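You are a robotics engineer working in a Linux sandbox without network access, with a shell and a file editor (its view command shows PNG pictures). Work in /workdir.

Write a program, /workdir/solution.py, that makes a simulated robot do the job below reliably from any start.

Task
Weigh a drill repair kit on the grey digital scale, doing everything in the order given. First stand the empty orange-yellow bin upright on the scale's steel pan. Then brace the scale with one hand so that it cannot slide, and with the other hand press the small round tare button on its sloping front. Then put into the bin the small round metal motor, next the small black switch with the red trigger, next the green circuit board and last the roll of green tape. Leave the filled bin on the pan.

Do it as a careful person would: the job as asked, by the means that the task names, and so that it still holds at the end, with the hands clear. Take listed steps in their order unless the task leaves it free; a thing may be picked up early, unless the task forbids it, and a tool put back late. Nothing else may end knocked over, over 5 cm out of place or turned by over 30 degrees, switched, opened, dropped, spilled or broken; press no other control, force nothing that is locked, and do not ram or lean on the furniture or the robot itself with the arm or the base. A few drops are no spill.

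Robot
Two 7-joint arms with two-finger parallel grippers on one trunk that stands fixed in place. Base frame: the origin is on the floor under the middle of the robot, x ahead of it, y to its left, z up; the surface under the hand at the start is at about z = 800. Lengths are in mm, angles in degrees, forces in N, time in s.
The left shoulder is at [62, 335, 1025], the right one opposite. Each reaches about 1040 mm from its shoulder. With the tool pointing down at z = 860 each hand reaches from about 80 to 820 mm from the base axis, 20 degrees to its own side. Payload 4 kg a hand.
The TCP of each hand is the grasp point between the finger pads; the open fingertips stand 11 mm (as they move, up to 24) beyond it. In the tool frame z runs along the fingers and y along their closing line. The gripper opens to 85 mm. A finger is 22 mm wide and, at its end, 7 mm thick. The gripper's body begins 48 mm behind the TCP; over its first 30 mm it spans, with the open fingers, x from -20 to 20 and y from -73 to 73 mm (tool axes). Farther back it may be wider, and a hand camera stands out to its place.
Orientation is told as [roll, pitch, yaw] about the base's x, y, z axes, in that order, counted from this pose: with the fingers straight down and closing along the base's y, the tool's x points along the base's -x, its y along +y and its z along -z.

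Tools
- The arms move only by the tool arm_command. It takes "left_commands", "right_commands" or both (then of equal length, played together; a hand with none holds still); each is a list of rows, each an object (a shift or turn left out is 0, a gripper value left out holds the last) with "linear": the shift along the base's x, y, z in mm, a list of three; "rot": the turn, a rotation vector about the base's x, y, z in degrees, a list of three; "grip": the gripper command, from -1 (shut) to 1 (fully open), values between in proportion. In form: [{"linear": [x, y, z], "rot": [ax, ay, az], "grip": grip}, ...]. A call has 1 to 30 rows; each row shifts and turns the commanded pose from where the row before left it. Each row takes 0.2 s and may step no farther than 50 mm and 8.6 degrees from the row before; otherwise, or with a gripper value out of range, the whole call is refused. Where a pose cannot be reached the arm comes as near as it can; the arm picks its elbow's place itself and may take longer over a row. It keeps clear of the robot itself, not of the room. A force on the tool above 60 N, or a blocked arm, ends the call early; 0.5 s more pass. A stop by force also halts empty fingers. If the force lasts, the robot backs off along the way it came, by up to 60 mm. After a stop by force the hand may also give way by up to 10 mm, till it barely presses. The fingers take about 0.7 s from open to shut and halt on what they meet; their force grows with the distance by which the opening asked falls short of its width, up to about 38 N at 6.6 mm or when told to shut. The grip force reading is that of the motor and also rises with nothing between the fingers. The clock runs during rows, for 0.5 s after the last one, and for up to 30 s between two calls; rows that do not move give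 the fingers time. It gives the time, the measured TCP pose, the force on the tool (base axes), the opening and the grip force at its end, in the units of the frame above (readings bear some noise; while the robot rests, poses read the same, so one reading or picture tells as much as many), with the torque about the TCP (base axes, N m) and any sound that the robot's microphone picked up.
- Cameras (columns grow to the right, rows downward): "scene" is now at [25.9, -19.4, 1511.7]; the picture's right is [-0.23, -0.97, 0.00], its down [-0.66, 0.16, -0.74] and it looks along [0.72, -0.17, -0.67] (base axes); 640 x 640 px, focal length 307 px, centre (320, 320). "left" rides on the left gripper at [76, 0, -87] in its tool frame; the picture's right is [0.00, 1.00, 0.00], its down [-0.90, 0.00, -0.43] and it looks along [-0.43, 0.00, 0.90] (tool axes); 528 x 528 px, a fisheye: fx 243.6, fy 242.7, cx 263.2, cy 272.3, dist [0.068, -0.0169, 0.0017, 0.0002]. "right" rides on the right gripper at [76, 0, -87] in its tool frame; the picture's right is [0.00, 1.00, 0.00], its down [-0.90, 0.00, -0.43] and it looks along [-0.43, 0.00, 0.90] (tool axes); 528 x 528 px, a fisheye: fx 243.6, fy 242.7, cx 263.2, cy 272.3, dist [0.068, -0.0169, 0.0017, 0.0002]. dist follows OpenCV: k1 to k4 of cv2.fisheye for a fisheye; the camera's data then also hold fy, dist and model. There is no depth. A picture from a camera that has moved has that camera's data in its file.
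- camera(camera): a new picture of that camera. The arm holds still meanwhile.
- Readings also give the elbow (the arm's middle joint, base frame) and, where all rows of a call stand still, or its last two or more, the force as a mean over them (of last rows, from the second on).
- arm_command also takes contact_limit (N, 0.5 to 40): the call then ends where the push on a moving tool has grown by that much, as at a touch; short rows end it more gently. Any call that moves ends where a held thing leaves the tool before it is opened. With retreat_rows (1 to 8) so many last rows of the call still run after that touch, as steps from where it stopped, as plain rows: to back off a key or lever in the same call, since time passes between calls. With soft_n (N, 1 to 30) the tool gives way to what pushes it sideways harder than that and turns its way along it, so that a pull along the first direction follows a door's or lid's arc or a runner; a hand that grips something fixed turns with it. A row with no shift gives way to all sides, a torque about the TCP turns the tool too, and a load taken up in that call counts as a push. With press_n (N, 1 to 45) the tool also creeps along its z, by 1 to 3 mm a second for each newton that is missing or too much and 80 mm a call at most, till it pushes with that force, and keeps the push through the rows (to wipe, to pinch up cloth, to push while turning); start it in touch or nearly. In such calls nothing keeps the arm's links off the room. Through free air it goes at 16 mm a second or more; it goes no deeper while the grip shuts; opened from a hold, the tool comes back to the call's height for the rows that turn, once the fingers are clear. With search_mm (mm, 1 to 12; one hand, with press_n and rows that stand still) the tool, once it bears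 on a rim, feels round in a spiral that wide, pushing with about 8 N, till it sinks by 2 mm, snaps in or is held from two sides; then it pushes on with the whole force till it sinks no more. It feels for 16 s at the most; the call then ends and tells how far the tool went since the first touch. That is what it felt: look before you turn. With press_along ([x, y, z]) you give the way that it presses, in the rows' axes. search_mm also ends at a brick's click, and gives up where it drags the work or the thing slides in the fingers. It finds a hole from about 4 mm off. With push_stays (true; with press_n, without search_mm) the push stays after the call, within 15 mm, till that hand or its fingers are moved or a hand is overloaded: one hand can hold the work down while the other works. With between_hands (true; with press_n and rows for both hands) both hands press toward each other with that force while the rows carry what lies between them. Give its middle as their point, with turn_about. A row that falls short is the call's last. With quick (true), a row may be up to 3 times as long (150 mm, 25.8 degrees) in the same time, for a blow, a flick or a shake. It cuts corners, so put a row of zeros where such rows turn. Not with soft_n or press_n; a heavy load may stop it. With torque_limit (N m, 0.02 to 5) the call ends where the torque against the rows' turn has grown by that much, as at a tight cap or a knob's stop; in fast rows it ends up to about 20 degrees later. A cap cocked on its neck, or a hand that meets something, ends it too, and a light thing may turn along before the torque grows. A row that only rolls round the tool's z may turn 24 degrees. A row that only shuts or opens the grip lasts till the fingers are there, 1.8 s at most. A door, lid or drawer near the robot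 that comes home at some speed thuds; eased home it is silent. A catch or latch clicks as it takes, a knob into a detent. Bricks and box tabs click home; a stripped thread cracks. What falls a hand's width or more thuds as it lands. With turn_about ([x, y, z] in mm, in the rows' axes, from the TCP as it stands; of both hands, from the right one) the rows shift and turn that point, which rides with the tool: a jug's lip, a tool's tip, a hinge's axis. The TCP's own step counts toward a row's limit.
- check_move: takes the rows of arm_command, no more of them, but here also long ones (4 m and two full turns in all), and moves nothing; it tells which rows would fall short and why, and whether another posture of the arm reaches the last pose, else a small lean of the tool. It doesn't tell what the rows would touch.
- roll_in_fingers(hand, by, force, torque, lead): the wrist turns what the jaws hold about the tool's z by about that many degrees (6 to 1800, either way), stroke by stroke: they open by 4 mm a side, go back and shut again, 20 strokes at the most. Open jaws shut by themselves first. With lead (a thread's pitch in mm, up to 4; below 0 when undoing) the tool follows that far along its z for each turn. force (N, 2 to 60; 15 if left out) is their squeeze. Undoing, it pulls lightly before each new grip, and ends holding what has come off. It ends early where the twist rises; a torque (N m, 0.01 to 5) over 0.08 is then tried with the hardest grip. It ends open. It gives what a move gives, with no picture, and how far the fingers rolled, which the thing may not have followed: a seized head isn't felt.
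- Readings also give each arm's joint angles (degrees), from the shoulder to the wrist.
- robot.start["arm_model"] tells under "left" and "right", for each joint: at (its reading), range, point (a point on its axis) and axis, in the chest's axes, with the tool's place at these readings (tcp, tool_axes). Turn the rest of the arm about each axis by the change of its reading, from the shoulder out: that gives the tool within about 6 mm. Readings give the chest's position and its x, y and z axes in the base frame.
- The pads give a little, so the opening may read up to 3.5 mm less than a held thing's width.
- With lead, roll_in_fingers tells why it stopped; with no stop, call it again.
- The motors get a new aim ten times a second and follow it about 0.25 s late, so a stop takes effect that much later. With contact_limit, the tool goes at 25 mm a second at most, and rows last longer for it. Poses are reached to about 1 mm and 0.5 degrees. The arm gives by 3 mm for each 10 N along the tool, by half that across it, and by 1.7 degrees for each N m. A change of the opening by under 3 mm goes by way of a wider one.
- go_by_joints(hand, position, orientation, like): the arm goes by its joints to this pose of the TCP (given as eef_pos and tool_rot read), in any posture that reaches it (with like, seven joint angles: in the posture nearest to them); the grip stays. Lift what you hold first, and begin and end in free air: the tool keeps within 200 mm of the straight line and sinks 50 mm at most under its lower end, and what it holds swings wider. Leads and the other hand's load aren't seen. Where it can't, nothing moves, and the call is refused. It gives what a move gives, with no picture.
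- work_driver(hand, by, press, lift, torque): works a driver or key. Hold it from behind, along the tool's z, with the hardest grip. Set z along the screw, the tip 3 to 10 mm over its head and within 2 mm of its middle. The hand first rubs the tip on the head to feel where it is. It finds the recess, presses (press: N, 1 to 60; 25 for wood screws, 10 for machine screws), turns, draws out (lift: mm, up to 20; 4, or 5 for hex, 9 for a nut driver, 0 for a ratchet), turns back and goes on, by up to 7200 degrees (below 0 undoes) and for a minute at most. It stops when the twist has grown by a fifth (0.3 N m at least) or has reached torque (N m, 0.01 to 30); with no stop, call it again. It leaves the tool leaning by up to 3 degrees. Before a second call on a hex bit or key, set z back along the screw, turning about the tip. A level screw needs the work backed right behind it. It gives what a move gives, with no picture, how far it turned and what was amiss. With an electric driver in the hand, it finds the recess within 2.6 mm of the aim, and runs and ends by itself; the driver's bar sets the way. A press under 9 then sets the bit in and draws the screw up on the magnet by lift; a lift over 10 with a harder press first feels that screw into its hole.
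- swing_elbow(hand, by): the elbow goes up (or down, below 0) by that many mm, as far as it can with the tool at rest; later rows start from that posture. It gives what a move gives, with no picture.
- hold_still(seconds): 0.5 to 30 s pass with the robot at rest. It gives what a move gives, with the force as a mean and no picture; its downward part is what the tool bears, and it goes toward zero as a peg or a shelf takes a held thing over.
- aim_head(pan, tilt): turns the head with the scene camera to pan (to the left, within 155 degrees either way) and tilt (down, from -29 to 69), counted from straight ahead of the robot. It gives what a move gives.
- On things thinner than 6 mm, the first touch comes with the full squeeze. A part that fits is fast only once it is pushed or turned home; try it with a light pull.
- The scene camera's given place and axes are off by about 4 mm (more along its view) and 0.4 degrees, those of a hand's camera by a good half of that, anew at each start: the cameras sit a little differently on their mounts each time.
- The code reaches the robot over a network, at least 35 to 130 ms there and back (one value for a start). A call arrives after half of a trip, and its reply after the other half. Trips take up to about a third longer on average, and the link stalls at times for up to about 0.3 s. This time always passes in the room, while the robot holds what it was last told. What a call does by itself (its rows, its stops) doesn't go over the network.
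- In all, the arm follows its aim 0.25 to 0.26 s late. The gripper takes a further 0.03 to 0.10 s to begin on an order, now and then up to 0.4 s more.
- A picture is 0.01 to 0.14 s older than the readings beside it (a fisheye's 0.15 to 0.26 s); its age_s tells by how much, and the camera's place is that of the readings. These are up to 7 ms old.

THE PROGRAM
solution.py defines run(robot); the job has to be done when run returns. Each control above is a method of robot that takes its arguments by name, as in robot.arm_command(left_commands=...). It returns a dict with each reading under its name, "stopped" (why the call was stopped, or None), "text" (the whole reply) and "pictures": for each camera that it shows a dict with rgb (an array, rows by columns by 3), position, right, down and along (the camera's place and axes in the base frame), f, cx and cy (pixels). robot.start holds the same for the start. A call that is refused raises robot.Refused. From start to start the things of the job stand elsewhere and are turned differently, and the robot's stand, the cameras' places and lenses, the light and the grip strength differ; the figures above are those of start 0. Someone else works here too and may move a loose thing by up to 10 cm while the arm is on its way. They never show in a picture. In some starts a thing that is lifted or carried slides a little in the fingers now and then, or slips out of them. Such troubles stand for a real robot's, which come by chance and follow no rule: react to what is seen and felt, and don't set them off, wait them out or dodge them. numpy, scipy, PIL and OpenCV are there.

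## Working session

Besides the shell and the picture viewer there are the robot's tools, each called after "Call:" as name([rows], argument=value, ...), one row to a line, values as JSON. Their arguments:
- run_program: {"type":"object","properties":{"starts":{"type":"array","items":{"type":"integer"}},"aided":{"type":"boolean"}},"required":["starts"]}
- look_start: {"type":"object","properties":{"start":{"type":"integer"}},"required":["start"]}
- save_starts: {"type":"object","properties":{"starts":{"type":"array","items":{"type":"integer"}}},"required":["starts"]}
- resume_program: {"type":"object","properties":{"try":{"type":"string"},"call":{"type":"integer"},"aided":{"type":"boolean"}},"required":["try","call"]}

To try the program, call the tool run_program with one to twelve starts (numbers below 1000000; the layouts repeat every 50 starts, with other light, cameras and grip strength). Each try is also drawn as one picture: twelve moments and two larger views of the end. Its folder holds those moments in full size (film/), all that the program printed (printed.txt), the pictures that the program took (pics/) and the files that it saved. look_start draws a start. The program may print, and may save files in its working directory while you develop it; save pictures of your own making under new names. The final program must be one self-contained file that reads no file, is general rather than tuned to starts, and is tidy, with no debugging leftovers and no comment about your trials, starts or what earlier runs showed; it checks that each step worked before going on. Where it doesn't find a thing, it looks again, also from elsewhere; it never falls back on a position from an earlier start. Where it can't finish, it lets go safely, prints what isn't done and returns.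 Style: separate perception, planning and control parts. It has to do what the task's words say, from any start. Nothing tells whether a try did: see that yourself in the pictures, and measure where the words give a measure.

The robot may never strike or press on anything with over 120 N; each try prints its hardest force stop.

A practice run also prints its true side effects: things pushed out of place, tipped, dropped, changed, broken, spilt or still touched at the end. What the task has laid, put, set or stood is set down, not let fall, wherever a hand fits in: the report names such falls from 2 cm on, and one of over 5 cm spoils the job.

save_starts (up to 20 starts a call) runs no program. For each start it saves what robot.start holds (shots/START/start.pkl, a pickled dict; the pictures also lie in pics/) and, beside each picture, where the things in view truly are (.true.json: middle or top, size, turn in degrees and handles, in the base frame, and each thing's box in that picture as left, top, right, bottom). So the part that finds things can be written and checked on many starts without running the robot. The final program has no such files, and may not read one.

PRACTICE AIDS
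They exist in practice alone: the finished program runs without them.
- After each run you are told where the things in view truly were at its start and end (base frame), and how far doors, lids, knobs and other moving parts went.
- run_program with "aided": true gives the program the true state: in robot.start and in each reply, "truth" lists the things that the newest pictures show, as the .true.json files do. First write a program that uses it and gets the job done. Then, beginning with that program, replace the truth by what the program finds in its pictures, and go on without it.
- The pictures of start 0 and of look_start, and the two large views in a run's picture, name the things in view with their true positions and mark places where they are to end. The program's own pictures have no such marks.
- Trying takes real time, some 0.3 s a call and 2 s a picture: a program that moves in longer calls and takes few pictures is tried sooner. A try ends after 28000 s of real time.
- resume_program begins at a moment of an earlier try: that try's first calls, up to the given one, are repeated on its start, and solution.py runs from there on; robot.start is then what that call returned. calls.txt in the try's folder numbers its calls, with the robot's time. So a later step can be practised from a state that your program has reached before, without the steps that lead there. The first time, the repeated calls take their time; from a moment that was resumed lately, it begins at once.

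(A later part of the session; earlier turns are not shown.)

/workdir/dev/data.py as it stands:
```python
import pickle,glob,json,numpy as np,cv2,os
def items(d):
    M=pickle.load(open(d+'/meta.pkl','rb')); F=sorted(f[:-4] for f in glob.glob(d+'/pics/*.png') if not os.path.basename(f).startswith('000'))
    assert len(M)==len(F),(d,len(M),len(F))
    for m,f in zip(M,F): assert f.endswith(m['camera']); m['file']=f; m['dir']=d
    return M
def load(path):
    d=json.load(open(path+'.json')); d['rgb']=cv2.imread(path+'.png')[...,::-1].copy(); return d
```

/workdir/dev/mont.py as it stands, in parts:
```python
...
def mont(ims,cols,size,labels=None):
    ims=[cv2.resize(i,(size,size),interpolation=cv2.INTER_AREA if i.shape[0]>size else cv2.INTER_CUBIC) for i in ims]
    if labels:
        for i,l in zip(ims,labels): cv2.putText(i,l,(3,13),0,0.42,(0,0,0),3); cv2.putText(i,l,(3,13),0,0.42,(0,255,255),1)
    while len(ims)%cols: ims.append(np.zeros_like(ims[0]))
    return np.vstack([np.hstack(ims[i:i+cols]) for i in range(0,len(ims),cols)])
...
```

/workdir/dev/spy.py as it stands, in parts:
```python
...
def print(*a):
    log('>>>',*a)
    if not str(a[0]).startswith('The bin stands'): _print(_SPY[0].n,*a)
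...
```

Call:
run_program(starts=[200,201,202,203,204,205,206,209,210,211,212,213])

```text
start 200: the program ran to its end; ended at 261 s after 107 calls; force stops 0; side effects: none; picture: runs/021_start200/film.png
truly, at the start (base frame, mm): parts bin middle [396.0, -364.0, 825.0], turned -12.0 degrees; counting scale pan top [712.0, -36.0, 905.0], turned -97.0 degrees; counting scale middle [692.0, -33.0, 1010.0], turned -97.0 degrees; counting scale tare button middle [542.0, -74.0, 864.0], slid to -0.0 (shut 0.0, open 2.0); drill motor middle [336.0, -3.0, 828.0], turned 72.0 degrees; trigger switch middle [459.0, 219.0, 809.0], turned 153.0 degrees; controller board middle [311.0, -214.0, 809.0], turned 5.0 degrees; insulating tape middle [415.0, -97.0, 809.0], turned 81.0 degrees; motor pinion middle [336.0, -3.0, 872.0], slid to 0.0 (shut 0.0, open 6.0); switch trigger middle [428.0, 231.0, 809.0], slid to -0.0 (shut 0.0, open 7.0)
truly, at the end (base frame, mm): parts bin middle [700.0, -43.0, 930.0], turned -93.0 degrees; counting scale pan top [712.0, -36.0, 905.0], turned -97.0 degrees; counting scale middle [692.0, -33.0, 1010.0], turned -97.0 degrees; counting scale tare button middle [542.0, -74.0, 864.0], slid to -0.0 (shut 0.0, open 2.0); drill motor middle [667.0, 11.0, 936.0], turned 167.0 degrees; trigger switch middle [735.0, -10.0, 917.0], turned 155.0 degrees; controller board middle [679.0, -59.0, 917.0], turned -115.0 degrees; insulating tape middle [728.0, -89.0, 917.0], turned -15.0 degrees
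truly, parts that move: counting scale tare button slides from 0 (shut) to 2 (open) mm: -0 at the start, -0 to 2 on the way, -0 at the end; motor pinion slides from 0 (shut) to 6 (open) mm: 0 at the start, 0 to 0 on the way, 0 at the end; switch trigger slides from 0 (shut) to 7 (open) mm: -0 at the start, -0 to -0 on the way, -0 at the end; crib counter first drawer slides from 0 (shut) to 320 (open) mm: 0 at the start, 0 to 0 on the way, 0 at the end; third left small parts cabinet drawer slides from 0 (shut) to 125 (open) mm: 0 at the start, 0 to 0 on the way, 0 at the end; second left small parts cabinet drawer slides from 0 (shut) to 125 (open) mm: 0 at the start, 0 to 0 on the way, 0 at the end; bottom left small parts cabinet drawer slides from 0 (shut) to 125 (open) mm: 0 at the start, 0 to 0 on the way, 0 at the end; top left small parts cabinet drawer slides from 0 (shut) to 125 (open) mm: 0 at the start, 0 to 0 on the way, 0 at the end
The bin stands on the tared scale with the motor, the switch, the board and the tape in it.

start 201: the program ran to its end; ended at 324 s after 106 calls; force stops 6, the hardest at 78 N; side effects: motor on the floor; picture: runs/021_start201/film.png
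truly, at the start (base frame, mm): parts bin middle [528.0, -331.0, 825.0], turned -63.0 degrees; counting scale pan top [911.0, 117.0, 905.0], turned -84.0 degrees; counting scale middle [891.0, 115.0, 1010.0], turned -84.0 degrees; counting scale tare button middle [755.0, 40.0, 864.0], slid to -0.0 (shut 0.0, open 2.0); drill motor middle [607.0, 451.0, 828.0], turned 116.0 degrees; trigger switch middle [456.0, 332.0, 809.0], turned -45.0 degrees; controller board middle [488.0, -104.0, 809.0], turned -66.0 degrees; insulating tape middle [592.0, 43.0, 809.0], turned 142.0 degrees; switch trigger middle [482.0, 311.0, 809.0], slid to -0.0 (shut 0.0, open 7.0); motor pinion middle [607.0, 451.0, 872.0], slid to 0.0 (shut 0.0, open 6.0)
truly, at the end (base frame, mm): parts bin middle [912.0, 147.0, 930.0], turned -100.0 degrees; counting scale pan top [911.0, 117.0, 905.0], turned -84.0 degrees; counting scale middle [891.0, 115.0, 1010.0], turned -84.0 degrees; counting scale tare button middle [755.0, 40.0, 864.0], slid to -0.0 (shut 0.0, open 2.0); trigger switch middle [456.0, 332.0, 809.0], turned -45.0 degrees; controller board middle [488.0, -104.0, 809.0], turned -66.0 degrees; insulating tape middle [592.0, 43.0, 809.0], turned 142.0 degrees; switch trigger middle [482.0, 311.0, 809.0], slid to -0.0 (shut 0.0, open 7.0)
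truly, parts that move: counting scale tare button slides from 0 (shut) to 2 (open) mm: -0 at the start, -0 to 2 on the way, -0 at the end; switch trigger slides from 0 (shut) to 7 (open) mm: -0 at the start, -0 to -0 on the way, -0 at the end; motor pinion slides from 0 (shut) to 6 (open) mm: 0 at the start, 0 to 0 on the way, -0 at the end; crib counter first drawer slides from 0 (shut) to 320 (open) mm: 0 at the start, 0 to 0 on the way, 0 at the end; top left small parts cabinet drawer slides from 0 (shut) to 125 (open) mm: 0 at the start, 0 to 0 on the way, -0 at the end; second left small parts cabinet drawer slides from 0 (shut) to 125 (open) mm: 0 at the start, 0 to 0 on the way, -0 at the end; third left small parts cabinet drawer slides from 0 (shut) to 125 (open) mm: 0 at the start, 0 to 0 on the way, -0 at the end; bottom left small parts cabinet drawer slides from 0 (shut) to 125 (open) mm: 0 at the start, 0 to 0 on the way, 0 at the end
Trying again because the bin is no longer where it was.
Trying again because the motor has slipped out of the fingers.
Trying again because the right arm has met something on its way.
Trying again because the right arm has met something on its way.
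Trying again because the right arm has met something on its way.
Trying again because the right arm has met something on its way.
Trying again because the right arm has met something on its way.
Stopped because the right arm has met something on its way. Not done: put the motor into the bin; put the switch into the bin; put the board into the bin; put the tape into the bin; leave the filled bin wholly on the pan.

start 202: the program ran to its end; ended at 258 s after 106 calls; force stops 0; side effects: none; picture: runs/021_start202/film.png
truly, at the start (base frame, mm): parts bin middle [565.0, -196.0, 825.0], turned -173.0 degrees; counting scale pan top [750.0, 268.0, 905.0], turned -90.0 degrees; counting scale middle [730.0, 268.0, 1010.0], turned -90.0 degrees; counting scale tare button middle [586.0, 208.0, 864.0], slid to -0.0 (shut 0.0, open 2.0); drill motor middle [454.0, 330.0, 828.0], turned -58.0 degrees; trigger switch middle [464.0, 394.0, 809.0], turned -115.0 degrees; controller board middle [408.0, -30.0, 809.0], turned 93.0 degrees; insulating tape middle [521.0, 30.0, 809.0], turned -28.0 degrees; motor pinion middle [454.0, 330.0, 872.0], slid to 0.0 (shut 0.0, open 6.0); switch trigger middle [453.0, 363.0, 809.0], slid to -0.0 (shut 0.0, open 7.0)
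truly, at the end (base frame, mm): parts bin middle [742.0, 268.0, 930.0], turned -95.0 degrees; counting scale pan top [750.0, 268.0, 905.0], turned -90.0 degrees; counting scale middle [730.0, 268.0, 1010.0], turned -90.0 degrees; counting scale tare button middle [587.0, 208.0, 864.0], slid to -0.0 (shut 0.0, open 2.0); drill motor middle [713.0, 322.0, 936.0], turned -94.0 degrees; trigger switch middle [779.0, 301.0, 917.0], turned 153.0 degrees; controller board middle [720.0, 254.0, 917.0], turned -117.0 degrees; insulating tape middle [769.0, 222.0, 917.0], turned 58.0 degrees; motor pinion middle [713.0, 322.0, 980.0], slid to 0.0 (shut 0.0, open 6.0)
truly, parts that move: counting scale tare button slides from 0 (shut) to 2 (open) mm: -0 at the start, -0 to 2 on the way, -0 at the end; motor pinion slides from 0 (shut) to 6 (open) mm: 0 at the start, 0 to 0 on the way, 0 at the end; switch trigger slides from 0 (shut) to 7 (open) mm: -0 at the start, -0 to -0 on the way, -0 at the end; crib counter first drawer slides from 0 (shut) to 320 (open) mm: 0 at the start, 0 to 0 on the way, 0 at the end; third left small parts cabinet drawer slides from 0 (shut) to 125 (open) mm: 0 at the start, 0 to 0 on the way, 0 at the end; second left small parts cabinet drawer slides from 0 (shut) to 125 (open) mm: 0 at the start, 0 to 0 on the way, 0 at the end; bottom left small parts cabinet drawer slides from 0 (shut) to 125 (open) mm: 0 at the start, 0 to 0 on the way, 0 at the end; top left small parts cabinet drawer slides from 0 (shut) to 125 (open) mm: 0 at the start, 0 to 0 on the way, 0 at the end
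The bin stands on the tared scale with the motor, the switch, the board and the tape in it.

start 203: the program ran to its end; ended at 285 s after 117 calls; force stops 0; side effects: none; picture: runs/021_start203/film.png
truly, at the start (base frame, mm): parts bin middle [368.0, -318.0, 825.0], turned 51.0 degrees; counting scale pan top [616.0, 262.0, 905.0], turned -86.0 degrees; counting scale middle [596.0, 261.0, 1010.0], turned -86.0 degrees; counting scale tare button middle [457.0, 191.0, 864.0], slid to -0.0 (shut 0.0, open 2.0); drill motor middle [310.0, 302.0, 828.0], turned 45.0 degrees; trigger switch middle [308.0, 235.0, 809.0], turned -35.0 degrees; controller board middle [342.0, 33.0, 809.0], turned -158.0 degrees; insulating tape middle [298.0, 143.0, 809.0], turned -163.0 degrees; motor pinion middle [310.0, 302.0, 872.0], slid to 0.0 (shut 0.0, open 6.0); switch trigger middle [337.0, 218.0, 809.0], slid to -0.0 (shut 0.0, open 7.0); crib counter first drawer middle [388.0, -100.0, 696.0], slid to 0.0 (shut 0.0, open 320.0)
truly, at the end (base frame, mm): parts bin middle [620.0, 260.0, 930.0], turned 110.0 degrees; counting scale pan top [616.0, 262.0, 905.0], turned -86.0 degrees; counting scale middle [596.0, 261.0, 1010.0], turned -86.0 degrees; counting scale tare button middle [457.0, 191.0, 864.0], slid to -0.0 (shut 0.0, open 2.0); drill motor middle [563.0, 297.0, 936.0], turned 93.0 degrees; trigger switch middle [675.0, 226.0, 917.0], turned -135.0 degrees; controller board middle [623.0, 318.0, 917.0], turned 19.0 degrees; insulating tape middle [604.0, 253.0, 917.0], turned 148.0 degrees; motor pinion middle [563.0, 297.0, 980.0], slid to 0.0 (shut 0.0, open 6.0)
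truly, parts that move: counting scale tare button slides from 0 (shut) to 2 (open) mm: -0 at the start, -0 to 2 on the way, -0 at the end; motor pinion slides from 0 (shut) to 6 (open) mm: 0 at the start, 0 to 0 on the way, 0 at the end; switch trigger slides from 0 (shut) to 7 (open) mm: -0 at the start, -0 to -0 on the way, -0 at the end; crib counter first drawer slides from 0 (shut) to 320 (open) mm: 0 at the start, 0 to 0 on the way, 0 at the end
Trying again because the bin is not where it was seen.
The bin stands on the tared scale with the motor, the switch, the board and the tape in it.

start 204: the program ran to its end; ended at 272 s after 108 calls; force stops 0; side effects: none; picture: runs/021_start204/film.png
truly, at the start (base frame, mm): parts bin middle [728.0, -327.0, 825.0], turned 164.0 degrees; counting scale pan top [900.0, 125.0, 905.0], turned -90.0 degrees; counting scale middle [880.0, 125.0, 1010.0], turned -90.0 degrees; counting scale tare button middle [736.0, 65.0, 864.0], slid to -0.0 (shut 0.0, open 2.0); drill motor middle [536.0, 247.0, 828.0], turned -106.0 degrees; trigger switch middle [601.0, 331.0, 809.0], turned -17.0 degrees; controller board middle [490.0, -261.0, 809.0], turned 144.0 degrees; insulating tape middle [488.0, 106.0, 809.0], turned 22.0 degrees; motor pinion middle [536.0, 247.0, 872.0], slid to 0.0 (shut 0.0, open 6.0)
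truly, at the end (base frame, mm): parts bin middle [876.0, 129.0, 930.0], turned -90.0 degrees; counting scale pan top [900.0, 125.0, 905.0], turned -90.0 degrees; counting scale middle [880.0, 125.0, 1010.0], turned -90.0 degrees; counting scale tare button middle [736.0, 65.0, 864.0], slid to -0.0 (shut 0.0, open 2.0); drill motor middle [909.0, 91.0, 936.0], turned 180.0 degrees; trigger switch middle [898.0, 170.0, 917.0], turned 0.0 degrees; controller board middle [846.0, 95.0, 917.0], turned 180.0 degrees; insulating tape middle [846.0, 174.0, 917.0], turned 111.0 degrees
truly, parts that move: counting scale tare button slides from 0 (shut) to 2 (open) mm: -0 at the start, -0 to 2 on the way, -0 at the end; motor pinion slides from 0 (shut) to 6 (open) mm: 0 at the start, 0 to 0 on the way, 0 at the end; switch trigger slides from 0 (shut) to 7 (open) mm: -0 at the start, -0 to -0 on the way, -0 at the end; crib counter first drawer slides from 0 (shut) to 320 (open) mm: 0 at the start, 0 to 0 on the way, 0 at the end; third left small parts cabinet drawer slides from 0 (shut) to 125 (open) mm: 0 at the start, 0 to 0 on the way, 0 at the end; second left small parts cabinet drawer slides from 0 (shut) to 125 (open) mm: 0 at the start, 0 to 0 on the way, 0 at the end; bottom left small parts cabinet drawer slides from 0 (shut) to 125 (open) mm: 0 at the start, 0 to 0 on the way, 0 at the end; top left small parts cabinet drawer slides from 0 (shut) to 125 (open) mm: 0 at the start, 0 to 0 on the way, 0 at the end
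The bin stands on the tared scale with the motor, the switch, the board and the tape in it.

start 205: the program ran to its end; ended at 272 s after 116 calls; force stops 0; side effects: none; picture: runs/021_start205/film.png
truly, at the start (base frame, mm): parts bin middle [373.0, -169.0, 825.0], turned 68.0 degrees; counting scale pan top [750.0, 317.0, 905.0], turned -90.0 degrees; counting scale middle [730.0, 317.0, 1010.0], turned -90.0 degrees; counting scale tare button middle [586.0, 257.0, 864.0], slid to -0.0 (shut 0.0, open 2.0); drill motor middle [511.0, 423.0, 828.0], turned 102.0 degrees; trigger switch middle [308.0, 187.0, 809.0], turned 7.0 degrees; controller board middle [475.0, 235.0, 809.0], turned -72.0 degrees; insulating tape middle [395.0, 440.0, 809.0], turned 149.0 degrees; motor pinion middle [511.0, 423.0, 872.0], slid to 0.0 (shut 0.0, open 6.0); switch trigger middle [340.0, 194.0, 809.0], slid to -0.0 (shut 0.0, open 7.0)
truly, at the end (base frame, mm): parts bin middle [753.0, 321.0, 930.0], turned -95.0 degrees; counting scale pan top [750.0, 317.0, 905.0], turned -90.0 degrees; counting scale middle [730.0, 317.0, 1010.0], turned -90.0 degrees; counting scale tare button middle [586.0, 257.0, 864.0], slid to -0.0 (shut 0.0, open 2.0); drill motor middle [793.0, 360.0, 936.0], turned 121.0 degrees; trigger switch middle [741.0, 314.0, 917.0], turned -140.0 degrees; controller board middle [738.0, 376.0, 917.0], turned -5.0 degrees; insulating tape middle [772.0, 267.0, 917.0], turned 25.0 degrees; clipboard middle [480.0, -483.0, 809.0], turned -10.0 degrees
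truly, parts that move: counting scale tare button slides from 0 (shut) to 2 (open) mm: -0 at the start, -0 to 2 on the way, -0 at the end; motor pinion slides from 0 (shut) to 6 (open) mm: 0 at the start, 0 to 0 on the way, 0 at the end; switch trigger slides from 0 (shut) to 7 (open) mm: -0 at the start, -0 to -0 on the way, -0 at the end; crib counter first drawer slides from 0 (shut) to 320 (open) mm: 0 at the start, 0 to 0 on the way, 0 at the end; second second small parts cabinet drawer slides from 0 (shut) to 125 (open) mm: 0 at the start, 0 to 0 on the way, 0 at the end; third second small parts cabinet drawer slides from 0 (shut) to 125 (open) mm: 0 at the start, 0 to 0 on the way, 0 at the end; third third small parts cabinet drawer slides from 0 (shut) to 125 (open) mm: 0 at the start, 0 to 0 on the way, 0 at the end; bottom second small parts cabinet drawer slides from 0 (shut) to 125 (open) mm: 0 at the start, 0 to 0 on the way, 0 at the end
Trying again because the board is not where it was seen.
The bin stands on the tared scale with the motor, the switch, the board and the tape in it.

start 206: the program ran to its end; ended at 300 s after 133 calls; force stops 0; side effects: none; picture: runs/021_start206/film.png
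truly, at the start (base frame, mm): parts bin middle [598.0, -298.0, 825.0], turned 90.0 degrees; counting scale pan top [744.0, 273.0, 905.0], turned -95.0 degrees; counting scale middle [724.0, 275.0, 1010.0], turned -95.0 degrees; counting scale tare button middle [576.0, 226.0, 864.0], slid to -0.0 (shut 0.0, open 2.0); drill motor middle [400.0, 210.0, 828.0], turned 178.0 degrees; trigger switch middle [550.0, 57.0, 809.0], turned 173.0 degrees; controller board middle [462.0, 31.0, 809.0], turned -165.0 degrees; insulating tape middle [331.0, 54.0, 809.0], turned -3.0 degrees; motor pinion middle [400.0, 210.0, 872.0], slid to 0.0 (shut 0.0, open 6.0); switch trigger middle [517.0, 58.0, 809.0], slid to -0.0 (shut 0.0, open 7.0); crib counter first drawer middle [438.0, 0.0, 696.0], slid to 0.0 (shut 0.0, open 320.0)
truly, at the end (base frame, mm): parts bin middle [739.0, 275.0, 930.0], turned 88.0 degrees; counting scale pan top [744.0, 273.0, 905.0], turned -95.0 degrees; counting scale middle [724.0, 275.0, 1010.0], turned -95.0 degrees; counting scale tare button middle [576.0, 226.0, 864.0], slid to -0.0 (shut 0.0, open 2.0); drill motor middle [698.0, 224.0, 936.0], turned 143.0 degrees; trigger switch middle [725.0, 291.0, 917.0], turned -136.0 degrees; controller board middle [758.0, 232.0, 917.0], turned 179.0 degrees; insulating tape middle [762.0, 332.0, 917.0], turned 147.0 degrees
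truly, parts that move: counting scale tare button slides from 0 (shut) to 2 (open) mm: -0 at the start, -0 to 2 on the way, -0 at the end; motor pinion slides from 0 (shut) to 6 (open) mm: 0 at the start, 0 to 0 on the way, 0 at the end; switch trigger slides from 0 (shut) to 7 (open) mm: -0 at the start, -0 to -0 on the way, -0 at the end; crib counter first drawer slides from 0 (shut) to 320 (open) mm: 0 at the start, 0 to 0 on the way, 0 at the end; second left small parts cabinet drawer slides from 0 (shut) to 125 (open) mm: 0 at the start, 0 to 0 on the way, 0 at the end; third left small parts cabinet drawer slides from 0 (shut) to 125 (open) mm: 0 at the start, 0 to 0 on the way, 0 at the end; top left small parts cabinet drawer slides from 0 (shut) to 125 (open) mm: 0 at the start, 0 to 0 on the way, 0 at the end; bottom left small parts cabinet drawer slides from 0 (shut) to 125 (open) mm: 0 at the start, 0 to 0 on the way, 0 at the end
Trying again because the bin has slipped out of the fingers.
Trying again because the bin has slipped out of the fingers.
The bin stands on the tared scale with the motor, the switch, the board and the tape in it.

start 209: the program ran to its end; ended at 299 s after 115 calls; force stops 0; side effects: none; picture: runs/021_start209/film.png
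truly, at the start (base frame, mm): parts bin middle [315.0, -254.0, 825.0], turned 16.0 degrees; counting scale pan top [743.0, 42.0, 905.0], turned -87.0 degrees; counting scale middle [723.0, 41.0, 1010.0], turned -87.0 degrees; counting scale tare button middle [583.0, -26.0, 864.0], slid to -0.0 (shut 0.0, open 2.0); drill motor middle [248.0, 146.0, 829.0], turned -129.0 degrees; trigger switch middle [367.0, 162.0, 809.0], turned 17.0 degrees; controller board middle [432.0, 60.0, 809.0], turned 91.0 degrees; insulating tape middle [256.0, -68.0, 810.0], turned -169.0 degrees; motor pinion middle [249.0, 146.0, 873.0], slid to 0.0 (shut 0.0, open 6.0); switch trigger middle [398.0, 175.0, 809.0], slid to -0.0 (shut 0.0, open 7.0)
truly, at the end (base frame, mm): parts bin middle [746.0, 38.0, 930.0], turned -91.0 degrees; counting scale pan top [743.0, 42.0, 905.0], turned -87.0 degrees; counting scale middle [723.0, 41.0, 1010.0], turned -87.0 degrees; counting scale tare button middle [583.0, -26.0, 864.0], slid to -0.0 (shut 0.0, open 2.0); drill motor middle [709.0, -9.0, 936.0], turned -26.0 degrees; trigger switch middle [728.0, 48.0, 917.0], turned 111.0 degrees; controller board middle [771.0, -12.0, 917.0], turned 179.0 degrees; insulating tape middle [779.0, 85.0, 917.0], turned -26.0 degrees
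truly, parts that move: counting scale tare button slides from 0 (shut) to 2 (open) mm: -0 at the start, -0 to 2 on the way, -0 at the end; motor pinion slides from 0 (shut) to 6 (open) mm: 0 at the start, 0 to 0 on the way, 0 at the end; switch trigger slides from 0 (shut) to 7 (open) mm: -0 at the start, -0 to -0 on the way, -0 at the end; crib counter first drawer slides from 0 (shut) to 320 (open) mm: 0 at the start, 0 to 0 on the way, 0 at the end; third left small parts cabinet drawer slides from 0 (shut) to 125 (open) mm: 0 at the start, 0 to 0 on the way, 0 at the end; second left small parts cabinet drawer slides from 0 (shut) to 125 (open) mm: 0 at the start, 0 to 0 on the way, 0 at the end; bottom left small parts cabinet drawer slides from 0 (shut) to 125 (open) mm: 0 at the start, 0 to 0 on the way, 0 at the end; top left small parts cabinet drawer slides from 0 (shut) to 125 (open) mm: 0 at the start, 0 to 0 on the way, 0 at the end
Trying again because the motor is not where it was seen.
The bin stands on the tared scale with the motor, the switch, the board and the tape in it.

start 210: the program ran to its end; ended at 364 s after 121 calls; force stops 0; side effects: none; picture: runs/021_start210/film.png
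truly, at the start (base frame, mm): parts bin middle [421.0, -169.0, 825.0], turned 149.0 degrees; counting scale pan top [801.0, -112.0, 905.0], turned -100.0 degrees; counting scale middle [781.0, -108.0, 1010.0], turned -100.0 degrees; counting scale tare button middle [629.0, -141.0, 864.0], slid to -0.0 (shut 0.0, open 2.0); drill motor middle [423.0, 235.0, 828.0], turned 138.0 degrees; trigger switch middle [535.0, 28.0, 809.0], turned 106.0 degrees; controller board middle [352.0, 97.0, 809.0], turned -76.0 degrees; insulating tape middle [447.0, 112.0, 809.0], turned -44.0 degrees; motor pinion middle [423.0, 235.0, 872.0], slid to 0.0 (shut 0.0, open 6.0); switch trigger middle [523.0, 59.0, 809.0], slid to -0.0 (shut 0.0, open 7.0); crib counter first drawer middle [488.0, -150.0, 696.0], slid to 0.0 (shut 0.0, open 320.0)
truly, at the end (base frame, mm): parts bin middle [788.0, -120.0, 930.0], turned 85.0 degrees; counting scale pan top [801.0, -112.0, 905.0], turned -100.0 degrees; counting scale middle [781.0, -108.0, 1010.0], turned -100.0 degrees; counting scale tare button middle [629.0, -141.0, 864.0], slid to -0.0 (shut 0.0, open 2.0); drill motor middle [817.0, -172.0, 936.0], turned 4.0 degrees; trigger switch middle [804.0, -107.0, 917.0], turned -6.0 degrees; controller board middle [765.0, -65.0, 917.0], turned -119.0 degrees; insulating tape middle [756.0, -152.0, 917.0], turned -154.0 degrees
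truly, parts that move: counting scale tare button slides from 0 (shut) to 2 (open) mm: -0 at the start, -0 to 2 on the way, -0 at the end; motor pinion slides from 0 (shut) to 6 (open) mm: 0 at the start, 0 to 0 on the way, 0 at the end; switch trigger slides from 0 (shut) to 7 (open) mm: -0 at the start, -0 to -0 on the way, -0 at the end; crib counter first drawer slides from 0 (shut) to 320 (open) mm: 0 at the start, 0 to 0 on the way, 0 at the end; top left small parts cabinet drawer slides from 0 (shut) to 125 (open) mm: 0 at the start, 0 to 0 on the way, 0 at the end; third left small parts cabinet drawer slides from 0 (shut) to 125 (open) mm: 0 at the start, 0 to 0 on the way, 0 at the end; bottom left small parts cabinet drawer slides from 0 (shut) to 125 (open) mm: 0 at the start, 0 to 0 on the way, 0 at the end; top second small parts cabinet drawer slides from 0 (shut) to 125 (open) mm: 0 at the start, 0 to 0 on the way, 0 at the end
Trying again because the motor is no longer where it was.
Trying again because the motor is no longer where it was.
The bin stands on the tared scale with the motor, the switch, the board and the tape in it.

start 211: the program ran to its end; ended at 407 s after 180 calls; force stops 0; side effects: stock board was dropped, not set down; controller board was let fall 12 cm into its place; picture: runs/021_start211/film.png
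truly, at the start (base frame, mm): parts bin middle [643.0, -381.0, 825.0], turned 126.0 degrees; counting scale pan top [850.0, 78.0, 905.0], turned -90.0 degrees; counting scale middle [830.0, 78.0, 1010.0], turned -90.0 degrees; counting scale tare button middle [686.0, 18.0, 864.0], slid to -0.0 (shut 0.0, open 2.0); drill motor middle [513.0, 256.0, 828.0], turned -52.0 degrees; trigger switch middle [496.0, 105.0, 809.0], turned 179.0 degrees; controller board middle [658.0, -156.0, 809.0], turned -53.0 degrees; insulating tape middle [436.0, 17.0, 809.0], turned -113.0 degrees; motor pinion middle [513.0, 256.0, 872.0], slid to 0.0 (shut 0.0, open 6.0); switch trigger middle [463.0, 102.0, 809.0], slid to -0.0 (shut 0.0, open 7.0)
truly, at the end (base frame, mm): parts bin middle [832.0, 80.0, 930.0], turned 90.0 degrees; counting scale pan top [850.0, 78.0, 905.0], turned -90.0 degrees; counting scale middle [830.0, 78.0, 1010.0], turned -90.0 degrees; counting scale tare button middle [686.0, 18.0, 864.0], slid to -0.0 (shut 0.0, open 2.0); drill motor middle [867.0, 24.0, 936.0], turned -143.0 degrees; trigger switch middle [847.0, 85.0, 917.0], turned 1.0 degrees; controller board middle [741.0, -123.0, 809.0], turned 154.0 degrees; insulating tape middle [436.0, 17.0, 809.0], turned -113.0 degrees
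truly, parts that move: counting scale tare button slides from 0 (shut) to 2 (open) mm: -0 at the start, -0 to 2 on the way, -0 at the end; motor pinion slides from 0 (shut) to 6 (open) mm: 0 at the start, 0 to 0 on the way, 0 at the end; switch trigger slides from 0 (shut) to 7 (open) mm: -0 at the start, -0 to -0 on the way, -0 at the end; third left small parts cabinet drawer slides from 0 (shut) to 125 (open) mm: 0 at the start, 0 to 0 on the way, 0 at the end; second left small parts cabinet drawer slides from 0 (shut) to 125 (open) mm: 0 at the start, 0 to 0 on the way, 0 at the end; bottom left small parts cabinet drawer slides from 0 (shut) to 125 (open) mm: 0 at the start, 0 to 0 on the way, 0 at the end; top left small parts cabinet drawer slides from 0 (shut) to 125 (open) mm: 0 at the start, 0 to 0 on the way, 0 at the end; third second small parts cabinet drawer slides from 0 (shut) to 125 (open) mm: 0 at the start, 0 to 0 on the way, 0 at the end
Trying again because the bin is not where it was seen.
Trying again because the board has slipped out of the fingers.
Trying again because the fingers have missed the board.
Trying again because the fingers have missed the board.
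Trying again because the fingers have missed the board.
Trying again because the fingers have missed the board.
Trying again because the fingers have missed the board.
Trying again because the fingers have missed the board.
Stopped because the fingers have missed the board. Not done: put the board into the bin; put the tape into the bin; leave the filled bin wholly on the pan.

start 212: the program ran to its end; ended at 322 s after 124 calls; force stops 0; side effects: none; picture: runs/021_start212/film.png
truly, at the start (base frame, mm): parts bin middle [425.0, -332.0, 825.0], turned 75.0 degrees; counting scale pan top [750.0, 102.0, 905.0], turned -90.0 degrees; counting scale middle [730.0, 102.0, 1010.0], turned -90.0 degrees; counting scale tare button middle [586.0, 42.0, 864.0], slid to -0.0 (shut 0.0, open 2.0); drill motor middle [407.0, 66.0, 828.0], turned 149.0 degrees; trigger switch middle [450.0, 239.0, 809.0], turned 9.0 degrees; controller board middle [319.0, -85.0, 809.0], turned 84.0 degrees; insulating tape middle [462.0, -114.0, 809.0], turned -108.0 degrees; motor pinion middle [407.0, 66.0, 872.0], slid to 0.0 (shut 0.0, open 6.0); switch trigger middle [482.0, 247.0, 809.0], slid to -0.0 (shut 0.0, open 7.0); crib counter first drawer middle [438.0, 0.0, 696.0], slid to 0.0 (shut 0.0, open 320.0)
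truly, at the end (base frame, mm): parts bin middle [742.0, 103.0, 930.0], turned -94.0 degrees; counting scale pan top [750.0, 102.0, 905.0], turned -90.0 degrees; counting scale middle [730.0, 102.0, 1010.0], turned -90.0 degrees; counting scale tare button middle [586.0, 42.0, 864.0], slid to -0.0 (shut 0.0, open 2.0); drill motor middle [773.0, 145.0, 936.0], turned -115.0 degrees; trigger switch middle [705.0, 131.0, 917.0], turned -4.0 degrees; controller board middle [711.0, 56.0, 917.0], turned 108.0 degrees; insulating tape middle [769.0, 55.0, 917.0], turned -19.0 degrees
truly, parts that move: counting scale tare button slides from 0 (shut) to 2 (open) mm: -0 at the start, -0 to 2 on the way, -0 at the end; motor pinion slides from 0 (shut) to 6 (open) mm: 0 at the start, 0 to 0 on the way, 0 at the end; switch trigger slides from 0 (shut) to 7 (open) mm: -0 at the start, -0 to -0 on the way, -0 at the end; crib counter first drawer slides from 0 (shut) to 320 (open) mm: 0 at the start, 0 to 0 on the way, 0 at the end; third left small parts cabinet drawer slides from 0 (shut) to 125 (open) mm: 0 at the start, 0 to 0 on the way, 0 at the end; second left small parts cabinet drawer slides from 0 (shut) to 125 (open) mm: 0 at the start, 0 to 0 on the way, 0 at the end; bottom left small parts cabinet drawer slides from 0 (shut) to 125 (open) mm: 0 at the start, 0 to 0 on the way, 0 at the end; top left small parts cabinet drawer slides from 0 (shut) to 125 (open) mm: 0 at the start, 0 to 0 on the way, 0 at the end
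Trying again because the motor has slipped out of the fingers.
The bin stands on the tared scale with the motor, the switch, the board and the tape in it.

start 213: the program ran to its end; ended at 263 s after 107 calls; force stops 0; side effects: none; picture: runs/021_start213/film.png
truly, at the start (base frame, mm): parts bin middle [620.0, -407.0, 825.0], turned -131.0 degrees; counting scale pan top [796.0, 48.0, 905.0], turned -93.0 degrees; counting scale middle [776.0, 49.0, 1010.0], turned -93.0 degrees; counting scale tare button middle [630.0, -4.0, 864.0], slid to -0.0 (shut 0.0, open 2.0); drill motor middle [550.0, 274.0, 828.0], turned -149.0 degrees; trigger switch middle [355.0, 122.0, 809.0], turned 97.0 degrees; controller board middle [369.0, -278.0, 809.0], turned -97.0 degrees; insulating tape middle [472.0, -108.0, 809.0], turned 169.0 degrees; motor pinion middle [550.0, 274.0, 872.0], slid to 0.0 (shut 0.0, open 6.0); switch trigger middle [348.0, 154.0, 809.0], slid to -0.0 (shut 0.0, open 7.0); crib counter first drawer middle [488.0, -150.0, 696.0], slid to 0.0 (shut 0.0, open 320.0)
truly, at the end (base frame, mm): parts bin middle [794.0, 55.0, 930.0], turned -94.0 degrees; counting scale pan top [796.0, 48.0, 905.0], turned -93.0 degrees; counting scale middle [776.0, 49.0, 1010.0], turned -93.0 degrees; counting scale tare button middle [630.0, -4.0, 864.0], slid to -0.0 (shut 0.0, open 2.0); drill motor middle [830.0, -4.0, 936.0], turned 137.0 degrees; trigger switch middle [815.0, 52.0, 917.0], turned -4.0 degrees; controller board middle [806.0, 109.0, 917.0], turned -4.0 degrees; insulating tape middle [761.0, 17.0, 917.0], turned -107.0 degrees
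truly, parts that move: counting scale tare button slides from 0 (shut) to 2 (open) mm: -0 at the start, -0 to 2 on the way, -0 at the end; motor pinion slides from 0 (shut) to 6 (open) mm: 0 at the start, 0 to 0 on the way, 0 at the end; switch trigger slides from 0 (shut) to 7 (open) mm: -0 at the start, -0 to -0 on the way, -0 at the end; crib counter first drawer slides from 0 (shut) to 320 (open) mm: 0 at the start, 0 to 0 on the way, 0 at the end; second left small parts cabinet drawer slides from 0 (shut) to 125 (open) mm: 0 at the start, 0 to 0 on the way, 0 at the end; third left small parts cabinet drawer slides from 0 (shut) to 125 (open) mm: 0 at the start, 0 to 0 on the way, 0 at the end; top left small parts cabinet drawer slides from 0 (shut) to 125 (open) mm: 0 at the start, 0 to 0 on the way, 0 at the end; bottom left small parts cabinet drawer slides from 0 (shut) to 125 (open) mm: 0 at the start, 0 to 0 on the way, 0 at the end
The bin stands on the tared scale with the motor, the switch, the board and the tape in it.
```

```bash
cd /workdir; cat dev/mont.py; sed -n 56,106p runs/021_start201/calls.txt | cut -c1-170; ls runs/021_start201/pics | grep png | tr '\n' ' '
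```

```text
import sys,cv2,numpy as np,glob,pickle
sys.path.insert(0,'/workdir/dev')
import data
def mont(ims,cols,size,labels=None):
    ims=[cv2.resize(i,(size,size),interpolation=cv2.INTER_AREA if i.shape[0]>size else cv2.INTER_CUBIC) for i in ims]
    if labels:
        for i,l in zip(ims,labels): cv2.putText(i,l,(3,13),0,0.42,(0,0,0),3); cv2.putText(i,l,(3,13),0,0.42,(0,255,255),1)
    while len(ims)%cols: ims.append(np.zeros_like(ims[0]))
    return np.vstack([np.hstack(ims[i:i+cols]) for i in range(0,len(ims),cols)])
if __name__=='__main__':
    d=sys.argv[1]; cols=int(sys.argv[2]); size=int(sys.argv[3]); M={m['n']:m for m in data.items(d)}
    ms=[M[int(n)] for n in sys.argv[4:]]
    cv2.imwrite('/workdir/dev/m0.png',mont([cv2.imread(m['file']+'.png') for m in ms],cols,size,[f"{m['n']} {m['tag'][-24:]}" for m in ms]))
56 152.1 s arm_command
57 152.2 s camera
58 154.8 s arm_command
59 158.6 s swing_elbow
60 158.6 s camera
61 163.9 s arm_command
62 165.2 s arm_command
63 166.8 s arm_command
64 166.8 s camera
65 171.6 s arm_command
66 172.9 s swing_elbow
67 191.5 s go_by_joints
68 191.6 s camera
69 193.9 s camera
70 209.4 s camera
71 212.3 s arm_command
72 217.2 s arm_command
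73 217.3 s camera
74 219.4 s arm_command
75 219.4 s camera
76 225.9 s arm_command
77 227.1 s arm_command
78 232.8 s arm_command
79 233.8 s arm_command
80 235.3 s arm_command
81 237.7 s arm_command
82 237.8 s camera
83 251.5 s arm_command
84 253.6 s arm_command
85 258.1 s arm_command
86 260.1 s arm_command
87 269.8 s arm_command
88 271.2 s arm_command
89 273.3 s arm_command
90 281.0 s arm_command
91 282.7 s arm_command
92 284.7 s arm_command
93 292.6 s arm_command
94 294.3 s arm_command
95 296.4 s arm_command
96 303.0 s arm_command
97 304.2 s arm_command
98 306.3 s arm_command
99 314.2 s arm_command
100 316.0 s arm_command
101 318.0 s arm_command
102 322.4 s arm_command
103 324.0 s swing_elbow
000_left.png 000_right.png 000_scene.png 006_scene.png 009_left.png 010_scene.png 015_right.png 018_right.png 025_scene.png 033_right.png 038_scene.png 039_scene.png 046_right.png 052_right.png 065_scene.png 069_left.png 071_left.png 078_left.png 081_left.png 086_left.png 092_scene.png 093_scene.png 094_scene.png 097_left.png 099_left.png 107_left.png 
```

View /workdir/runs/021_start201/film.png

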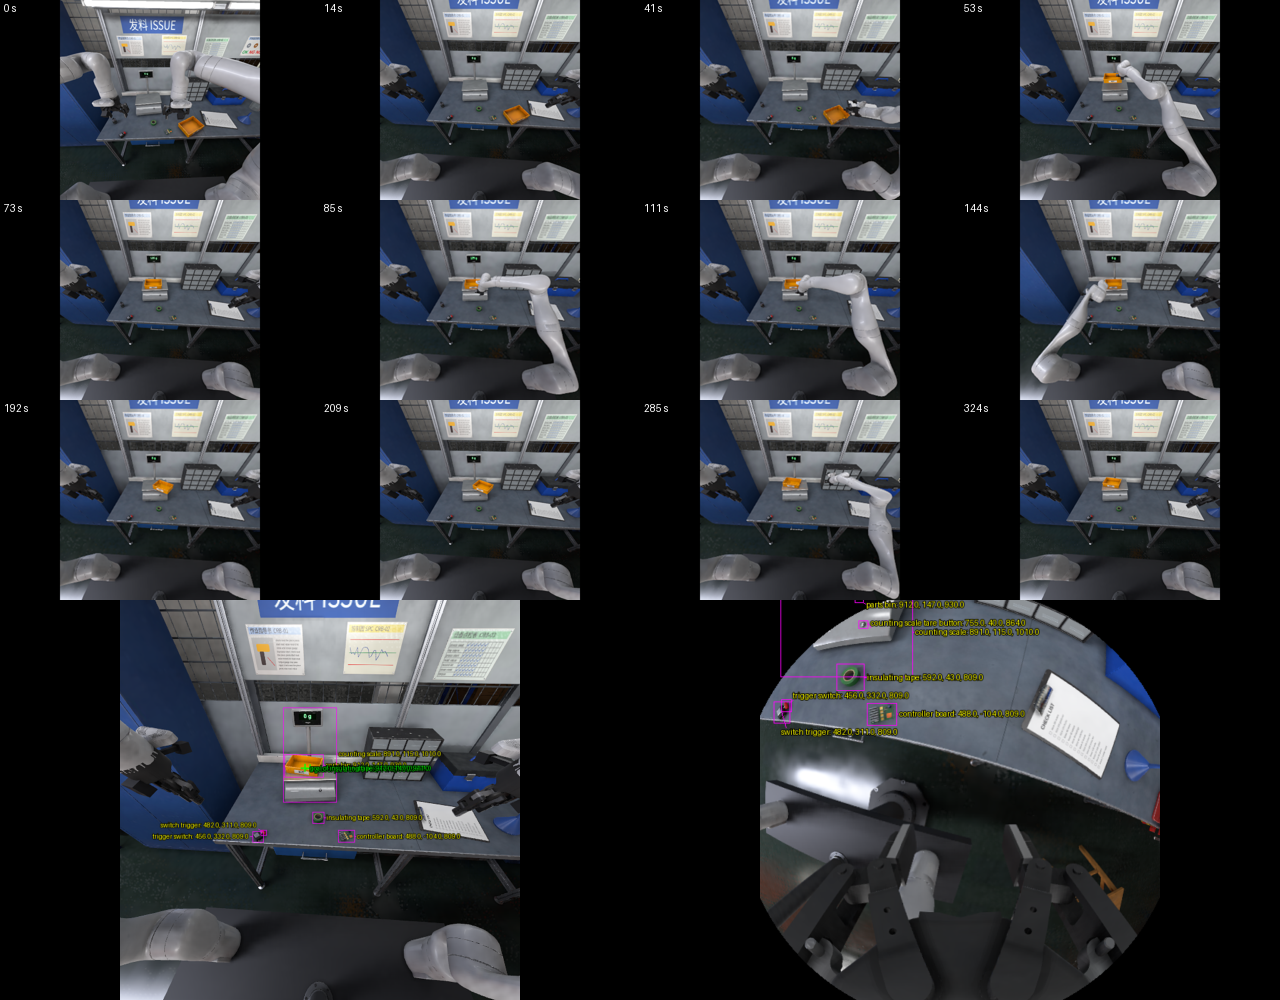

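```bash
cd /workdir; cat > dev/mp.py <<'EOF'
import sys,cv2,glob
sys.path.insert(0,'/workdir/dev')
from mont import mont
d=sys.argv[1]; cols=int(sys.argv[2]); size=int(sys.argv[3])
fs=[glob.glob(f'{d}/pics/{int(n):03d}_*.png')[0] for n in sys.argv[4:]]
ims=[cv2.imread(f) for f in fs]
ims=[i[120:440,130:450] if 'scene' in f else i for i,f in zip(ims,fs)]
cv2.imwrite('/workdir/dev/m0.png',mont(ims,cols,size,[f.split('/')[-1] for f in fs]))
EOF
python3 dev/mp.py runs/021_start201 3 400 71 78 81 86 92 93; sed -n 44,56p runs/021_start201/calls.txt; python3 -c "
import json
for n in ('071_left','078_left','081_left','086_left'):
    j=json.load(open(f'runs/021_start201/pics/{n}.json')); print(n,j['position'],j['along'])"
```

```text
44 111.1 s arm_command
45 115.3 s arm_command
46 116.8 s swing_elbow
47 116.9 s camera
48 131.3 s arm_command
49 135.8 s arm_command
50 135.9 s camera
51 137.3 s arm_command
52 137.4 s camera
53 143.6 s arm_command
54 144.8 s arm_command
55 145.9 s arm_command
56 152.1 s arm_command
071_left [622.9, 415.8, 1017.8] [-0.1924, 0.448, -0.873]
078_left [904.6, 94.1, 1160.6] [0.3818, -0.3154, -0.8687]
081_left [755.7, 248.7, 1160.6] [0.3808, -0.3222, -0.8667]
086_left [738.4, 481.2, 1143.4] [0.1176, 0.4741, -0.8726]
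```

View /workdir/dev/m0.png

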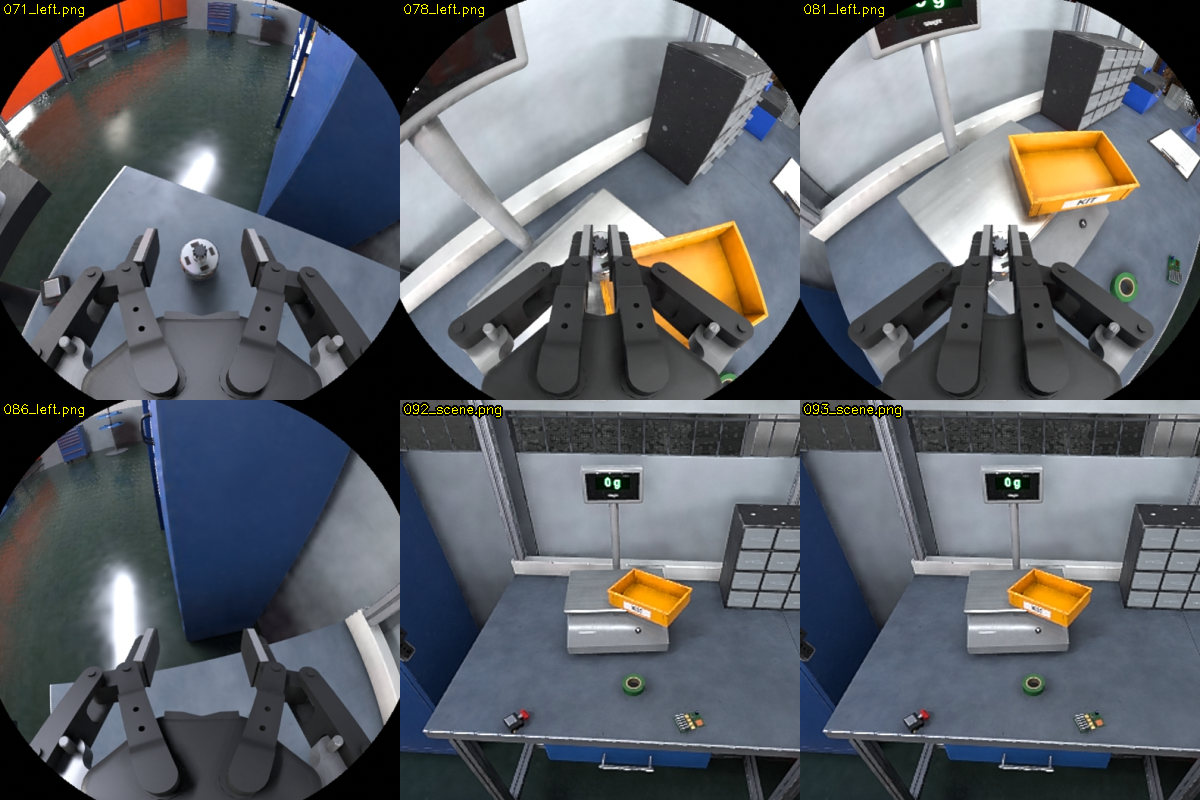

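```bash
cd /workdir; ls runs/021_start211/pics | grep png | tail -32 | tr '\n' ' '; sed -n 92,135p runs/021_start211/calls.txt | tr '\n' ';' | sed 's/arm_command/A/g'
```

```text
076_left.png 082_left.png 088_left.png 093_left.png 095_left.png 102_left.png 109_left.png 112_left.png 115_left.png 124_left.png 125_left.png 127_scene.png 130_right.png 132_right.png 139_right.png 144_left.png 146_left.png 153_left.png 157_right.png 160_right.png 166_right.png 170_left.png 172_left.png 178_left.png 182_right.png 184_right.png 190_right.png 194_right.png 196_right.png 202_right.png 206_left.png 208_left.png 92 234.7 s A;93 235.9 s A;94 238.5 s A;95 239.9 s A;96 241.5 s A;97 243.3 s A;98 243.4 s camera;99 244.6 s camera;100 249.0 s A;101 249.1 s camera;102 253.3 s A;103 257.6 s A;104 257.7 s camera;105 259.9 s A;106 259.9 s camera;107 262.9 s A;108 263.7 s A;109 265.1 s A;110 266.5 s A;111 268.3 s A;112 268.5 s camera;113 277.8 s A;114 278.8 s A;115 283.7 s A;116 283.8 s camera;117 285.1 s A;118 285.2 s camera;119 287.7 s A;120 288.5 s A;121 289.8 s A;122 291.2 s A;123 292.8 s A;124 292.9 s camera;125 301.8 s A;126 302.8 s A;127 307.0 s A;128 307.1 s camera;129 308.4 s A;130 308.5 s camera;131 310.8 s A;132 311.7 s A;133 312.9 s A;134 314.1 s A;135 315.7 s A;
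```

```bash
cd /workdir; python3 dev/mp.py runs/021_start211 4 330 115 124 127 130 132 139 146 160 172 184 196 208; python3 -c "
import json,glob
for n in (115,124,130,132,146,160,172,184,196,208):
    j=json.load(open(glob.glob(f'runs/021_start211/pics/{n:03d}_*.json')[0])); print(n,j['position'],j['along'])"
```

```text
115 [659.9, -150.8, 968.3] [0.0098, -0.0207, -0.9997]
124 [768.8, 117.3, 1163.1] [0.0209, -0.0172, -0.9996]
130 [817.8, -159.4, 1019.7] [-0.2466, 0.1087, -0.963]
132 [805.0, -154.4, 1020.5] [-0.2407, 0.1206, -0.9631]
146 [747.9, -122.7, 1035.8] [0.2396, -0.1185, -0.9636]
160 [728.5, -114.2, 1035.0] [0.3424, -0.1711, -0.9239]
172 [750.7, -120.3, 1036.0] [0.2356, -0.117, -0.9648]
184 [673.5, -93.9, 994.3] [0.5211, -0.2552, -0.8145]
196 [804.3, -151.1, 1020.6] [-0.2398, 0.1121, -0.9643]
208 [749.3, -120.8, 1036.4] [0.2388, -0.1181, -0.9639]
```

View /workdir/dev/m0.png

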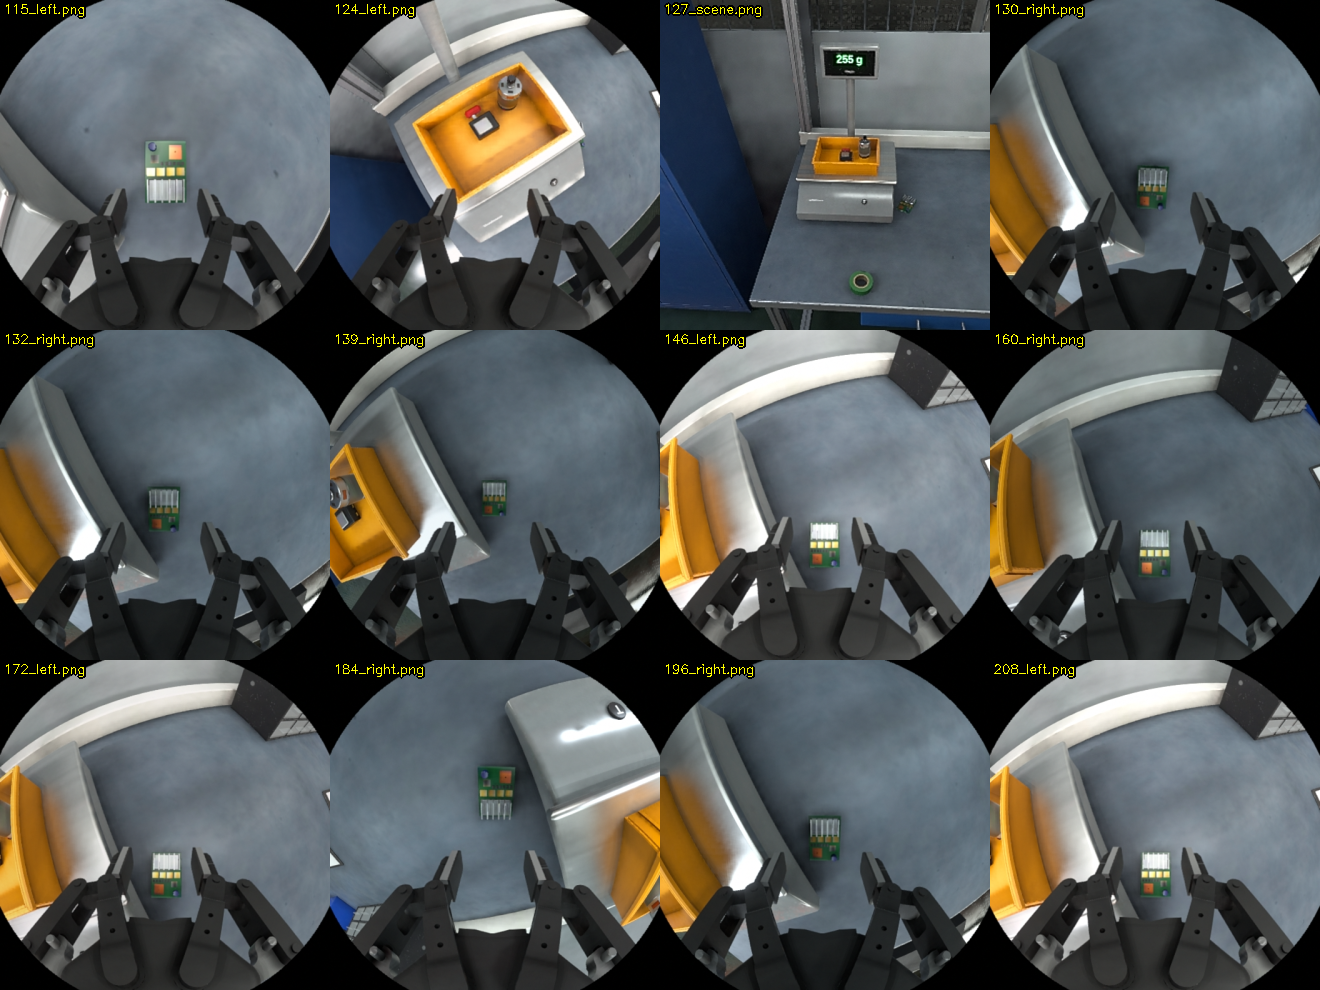

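```bash
cd /workdir; cp solution.py dev/final_v2.py; cat > solution.py <<'EOF'
def run(robot):
    s=robot.start
    print({k:s[k] for k in ('clock','left_eef_pos','left_tool_rot','left_opening','left_grip_force','left_ft_force','stopped')})
    for cam in ('left','scene'):
        r=robot.camera(camera=cam)
        print([(t['name'],t.get('centre'),t.get('tilt')) for t in r['truth'] if 'motor' in t['name'] or 'bin' in t['name']])
EOF
```

```text
(no output)
```

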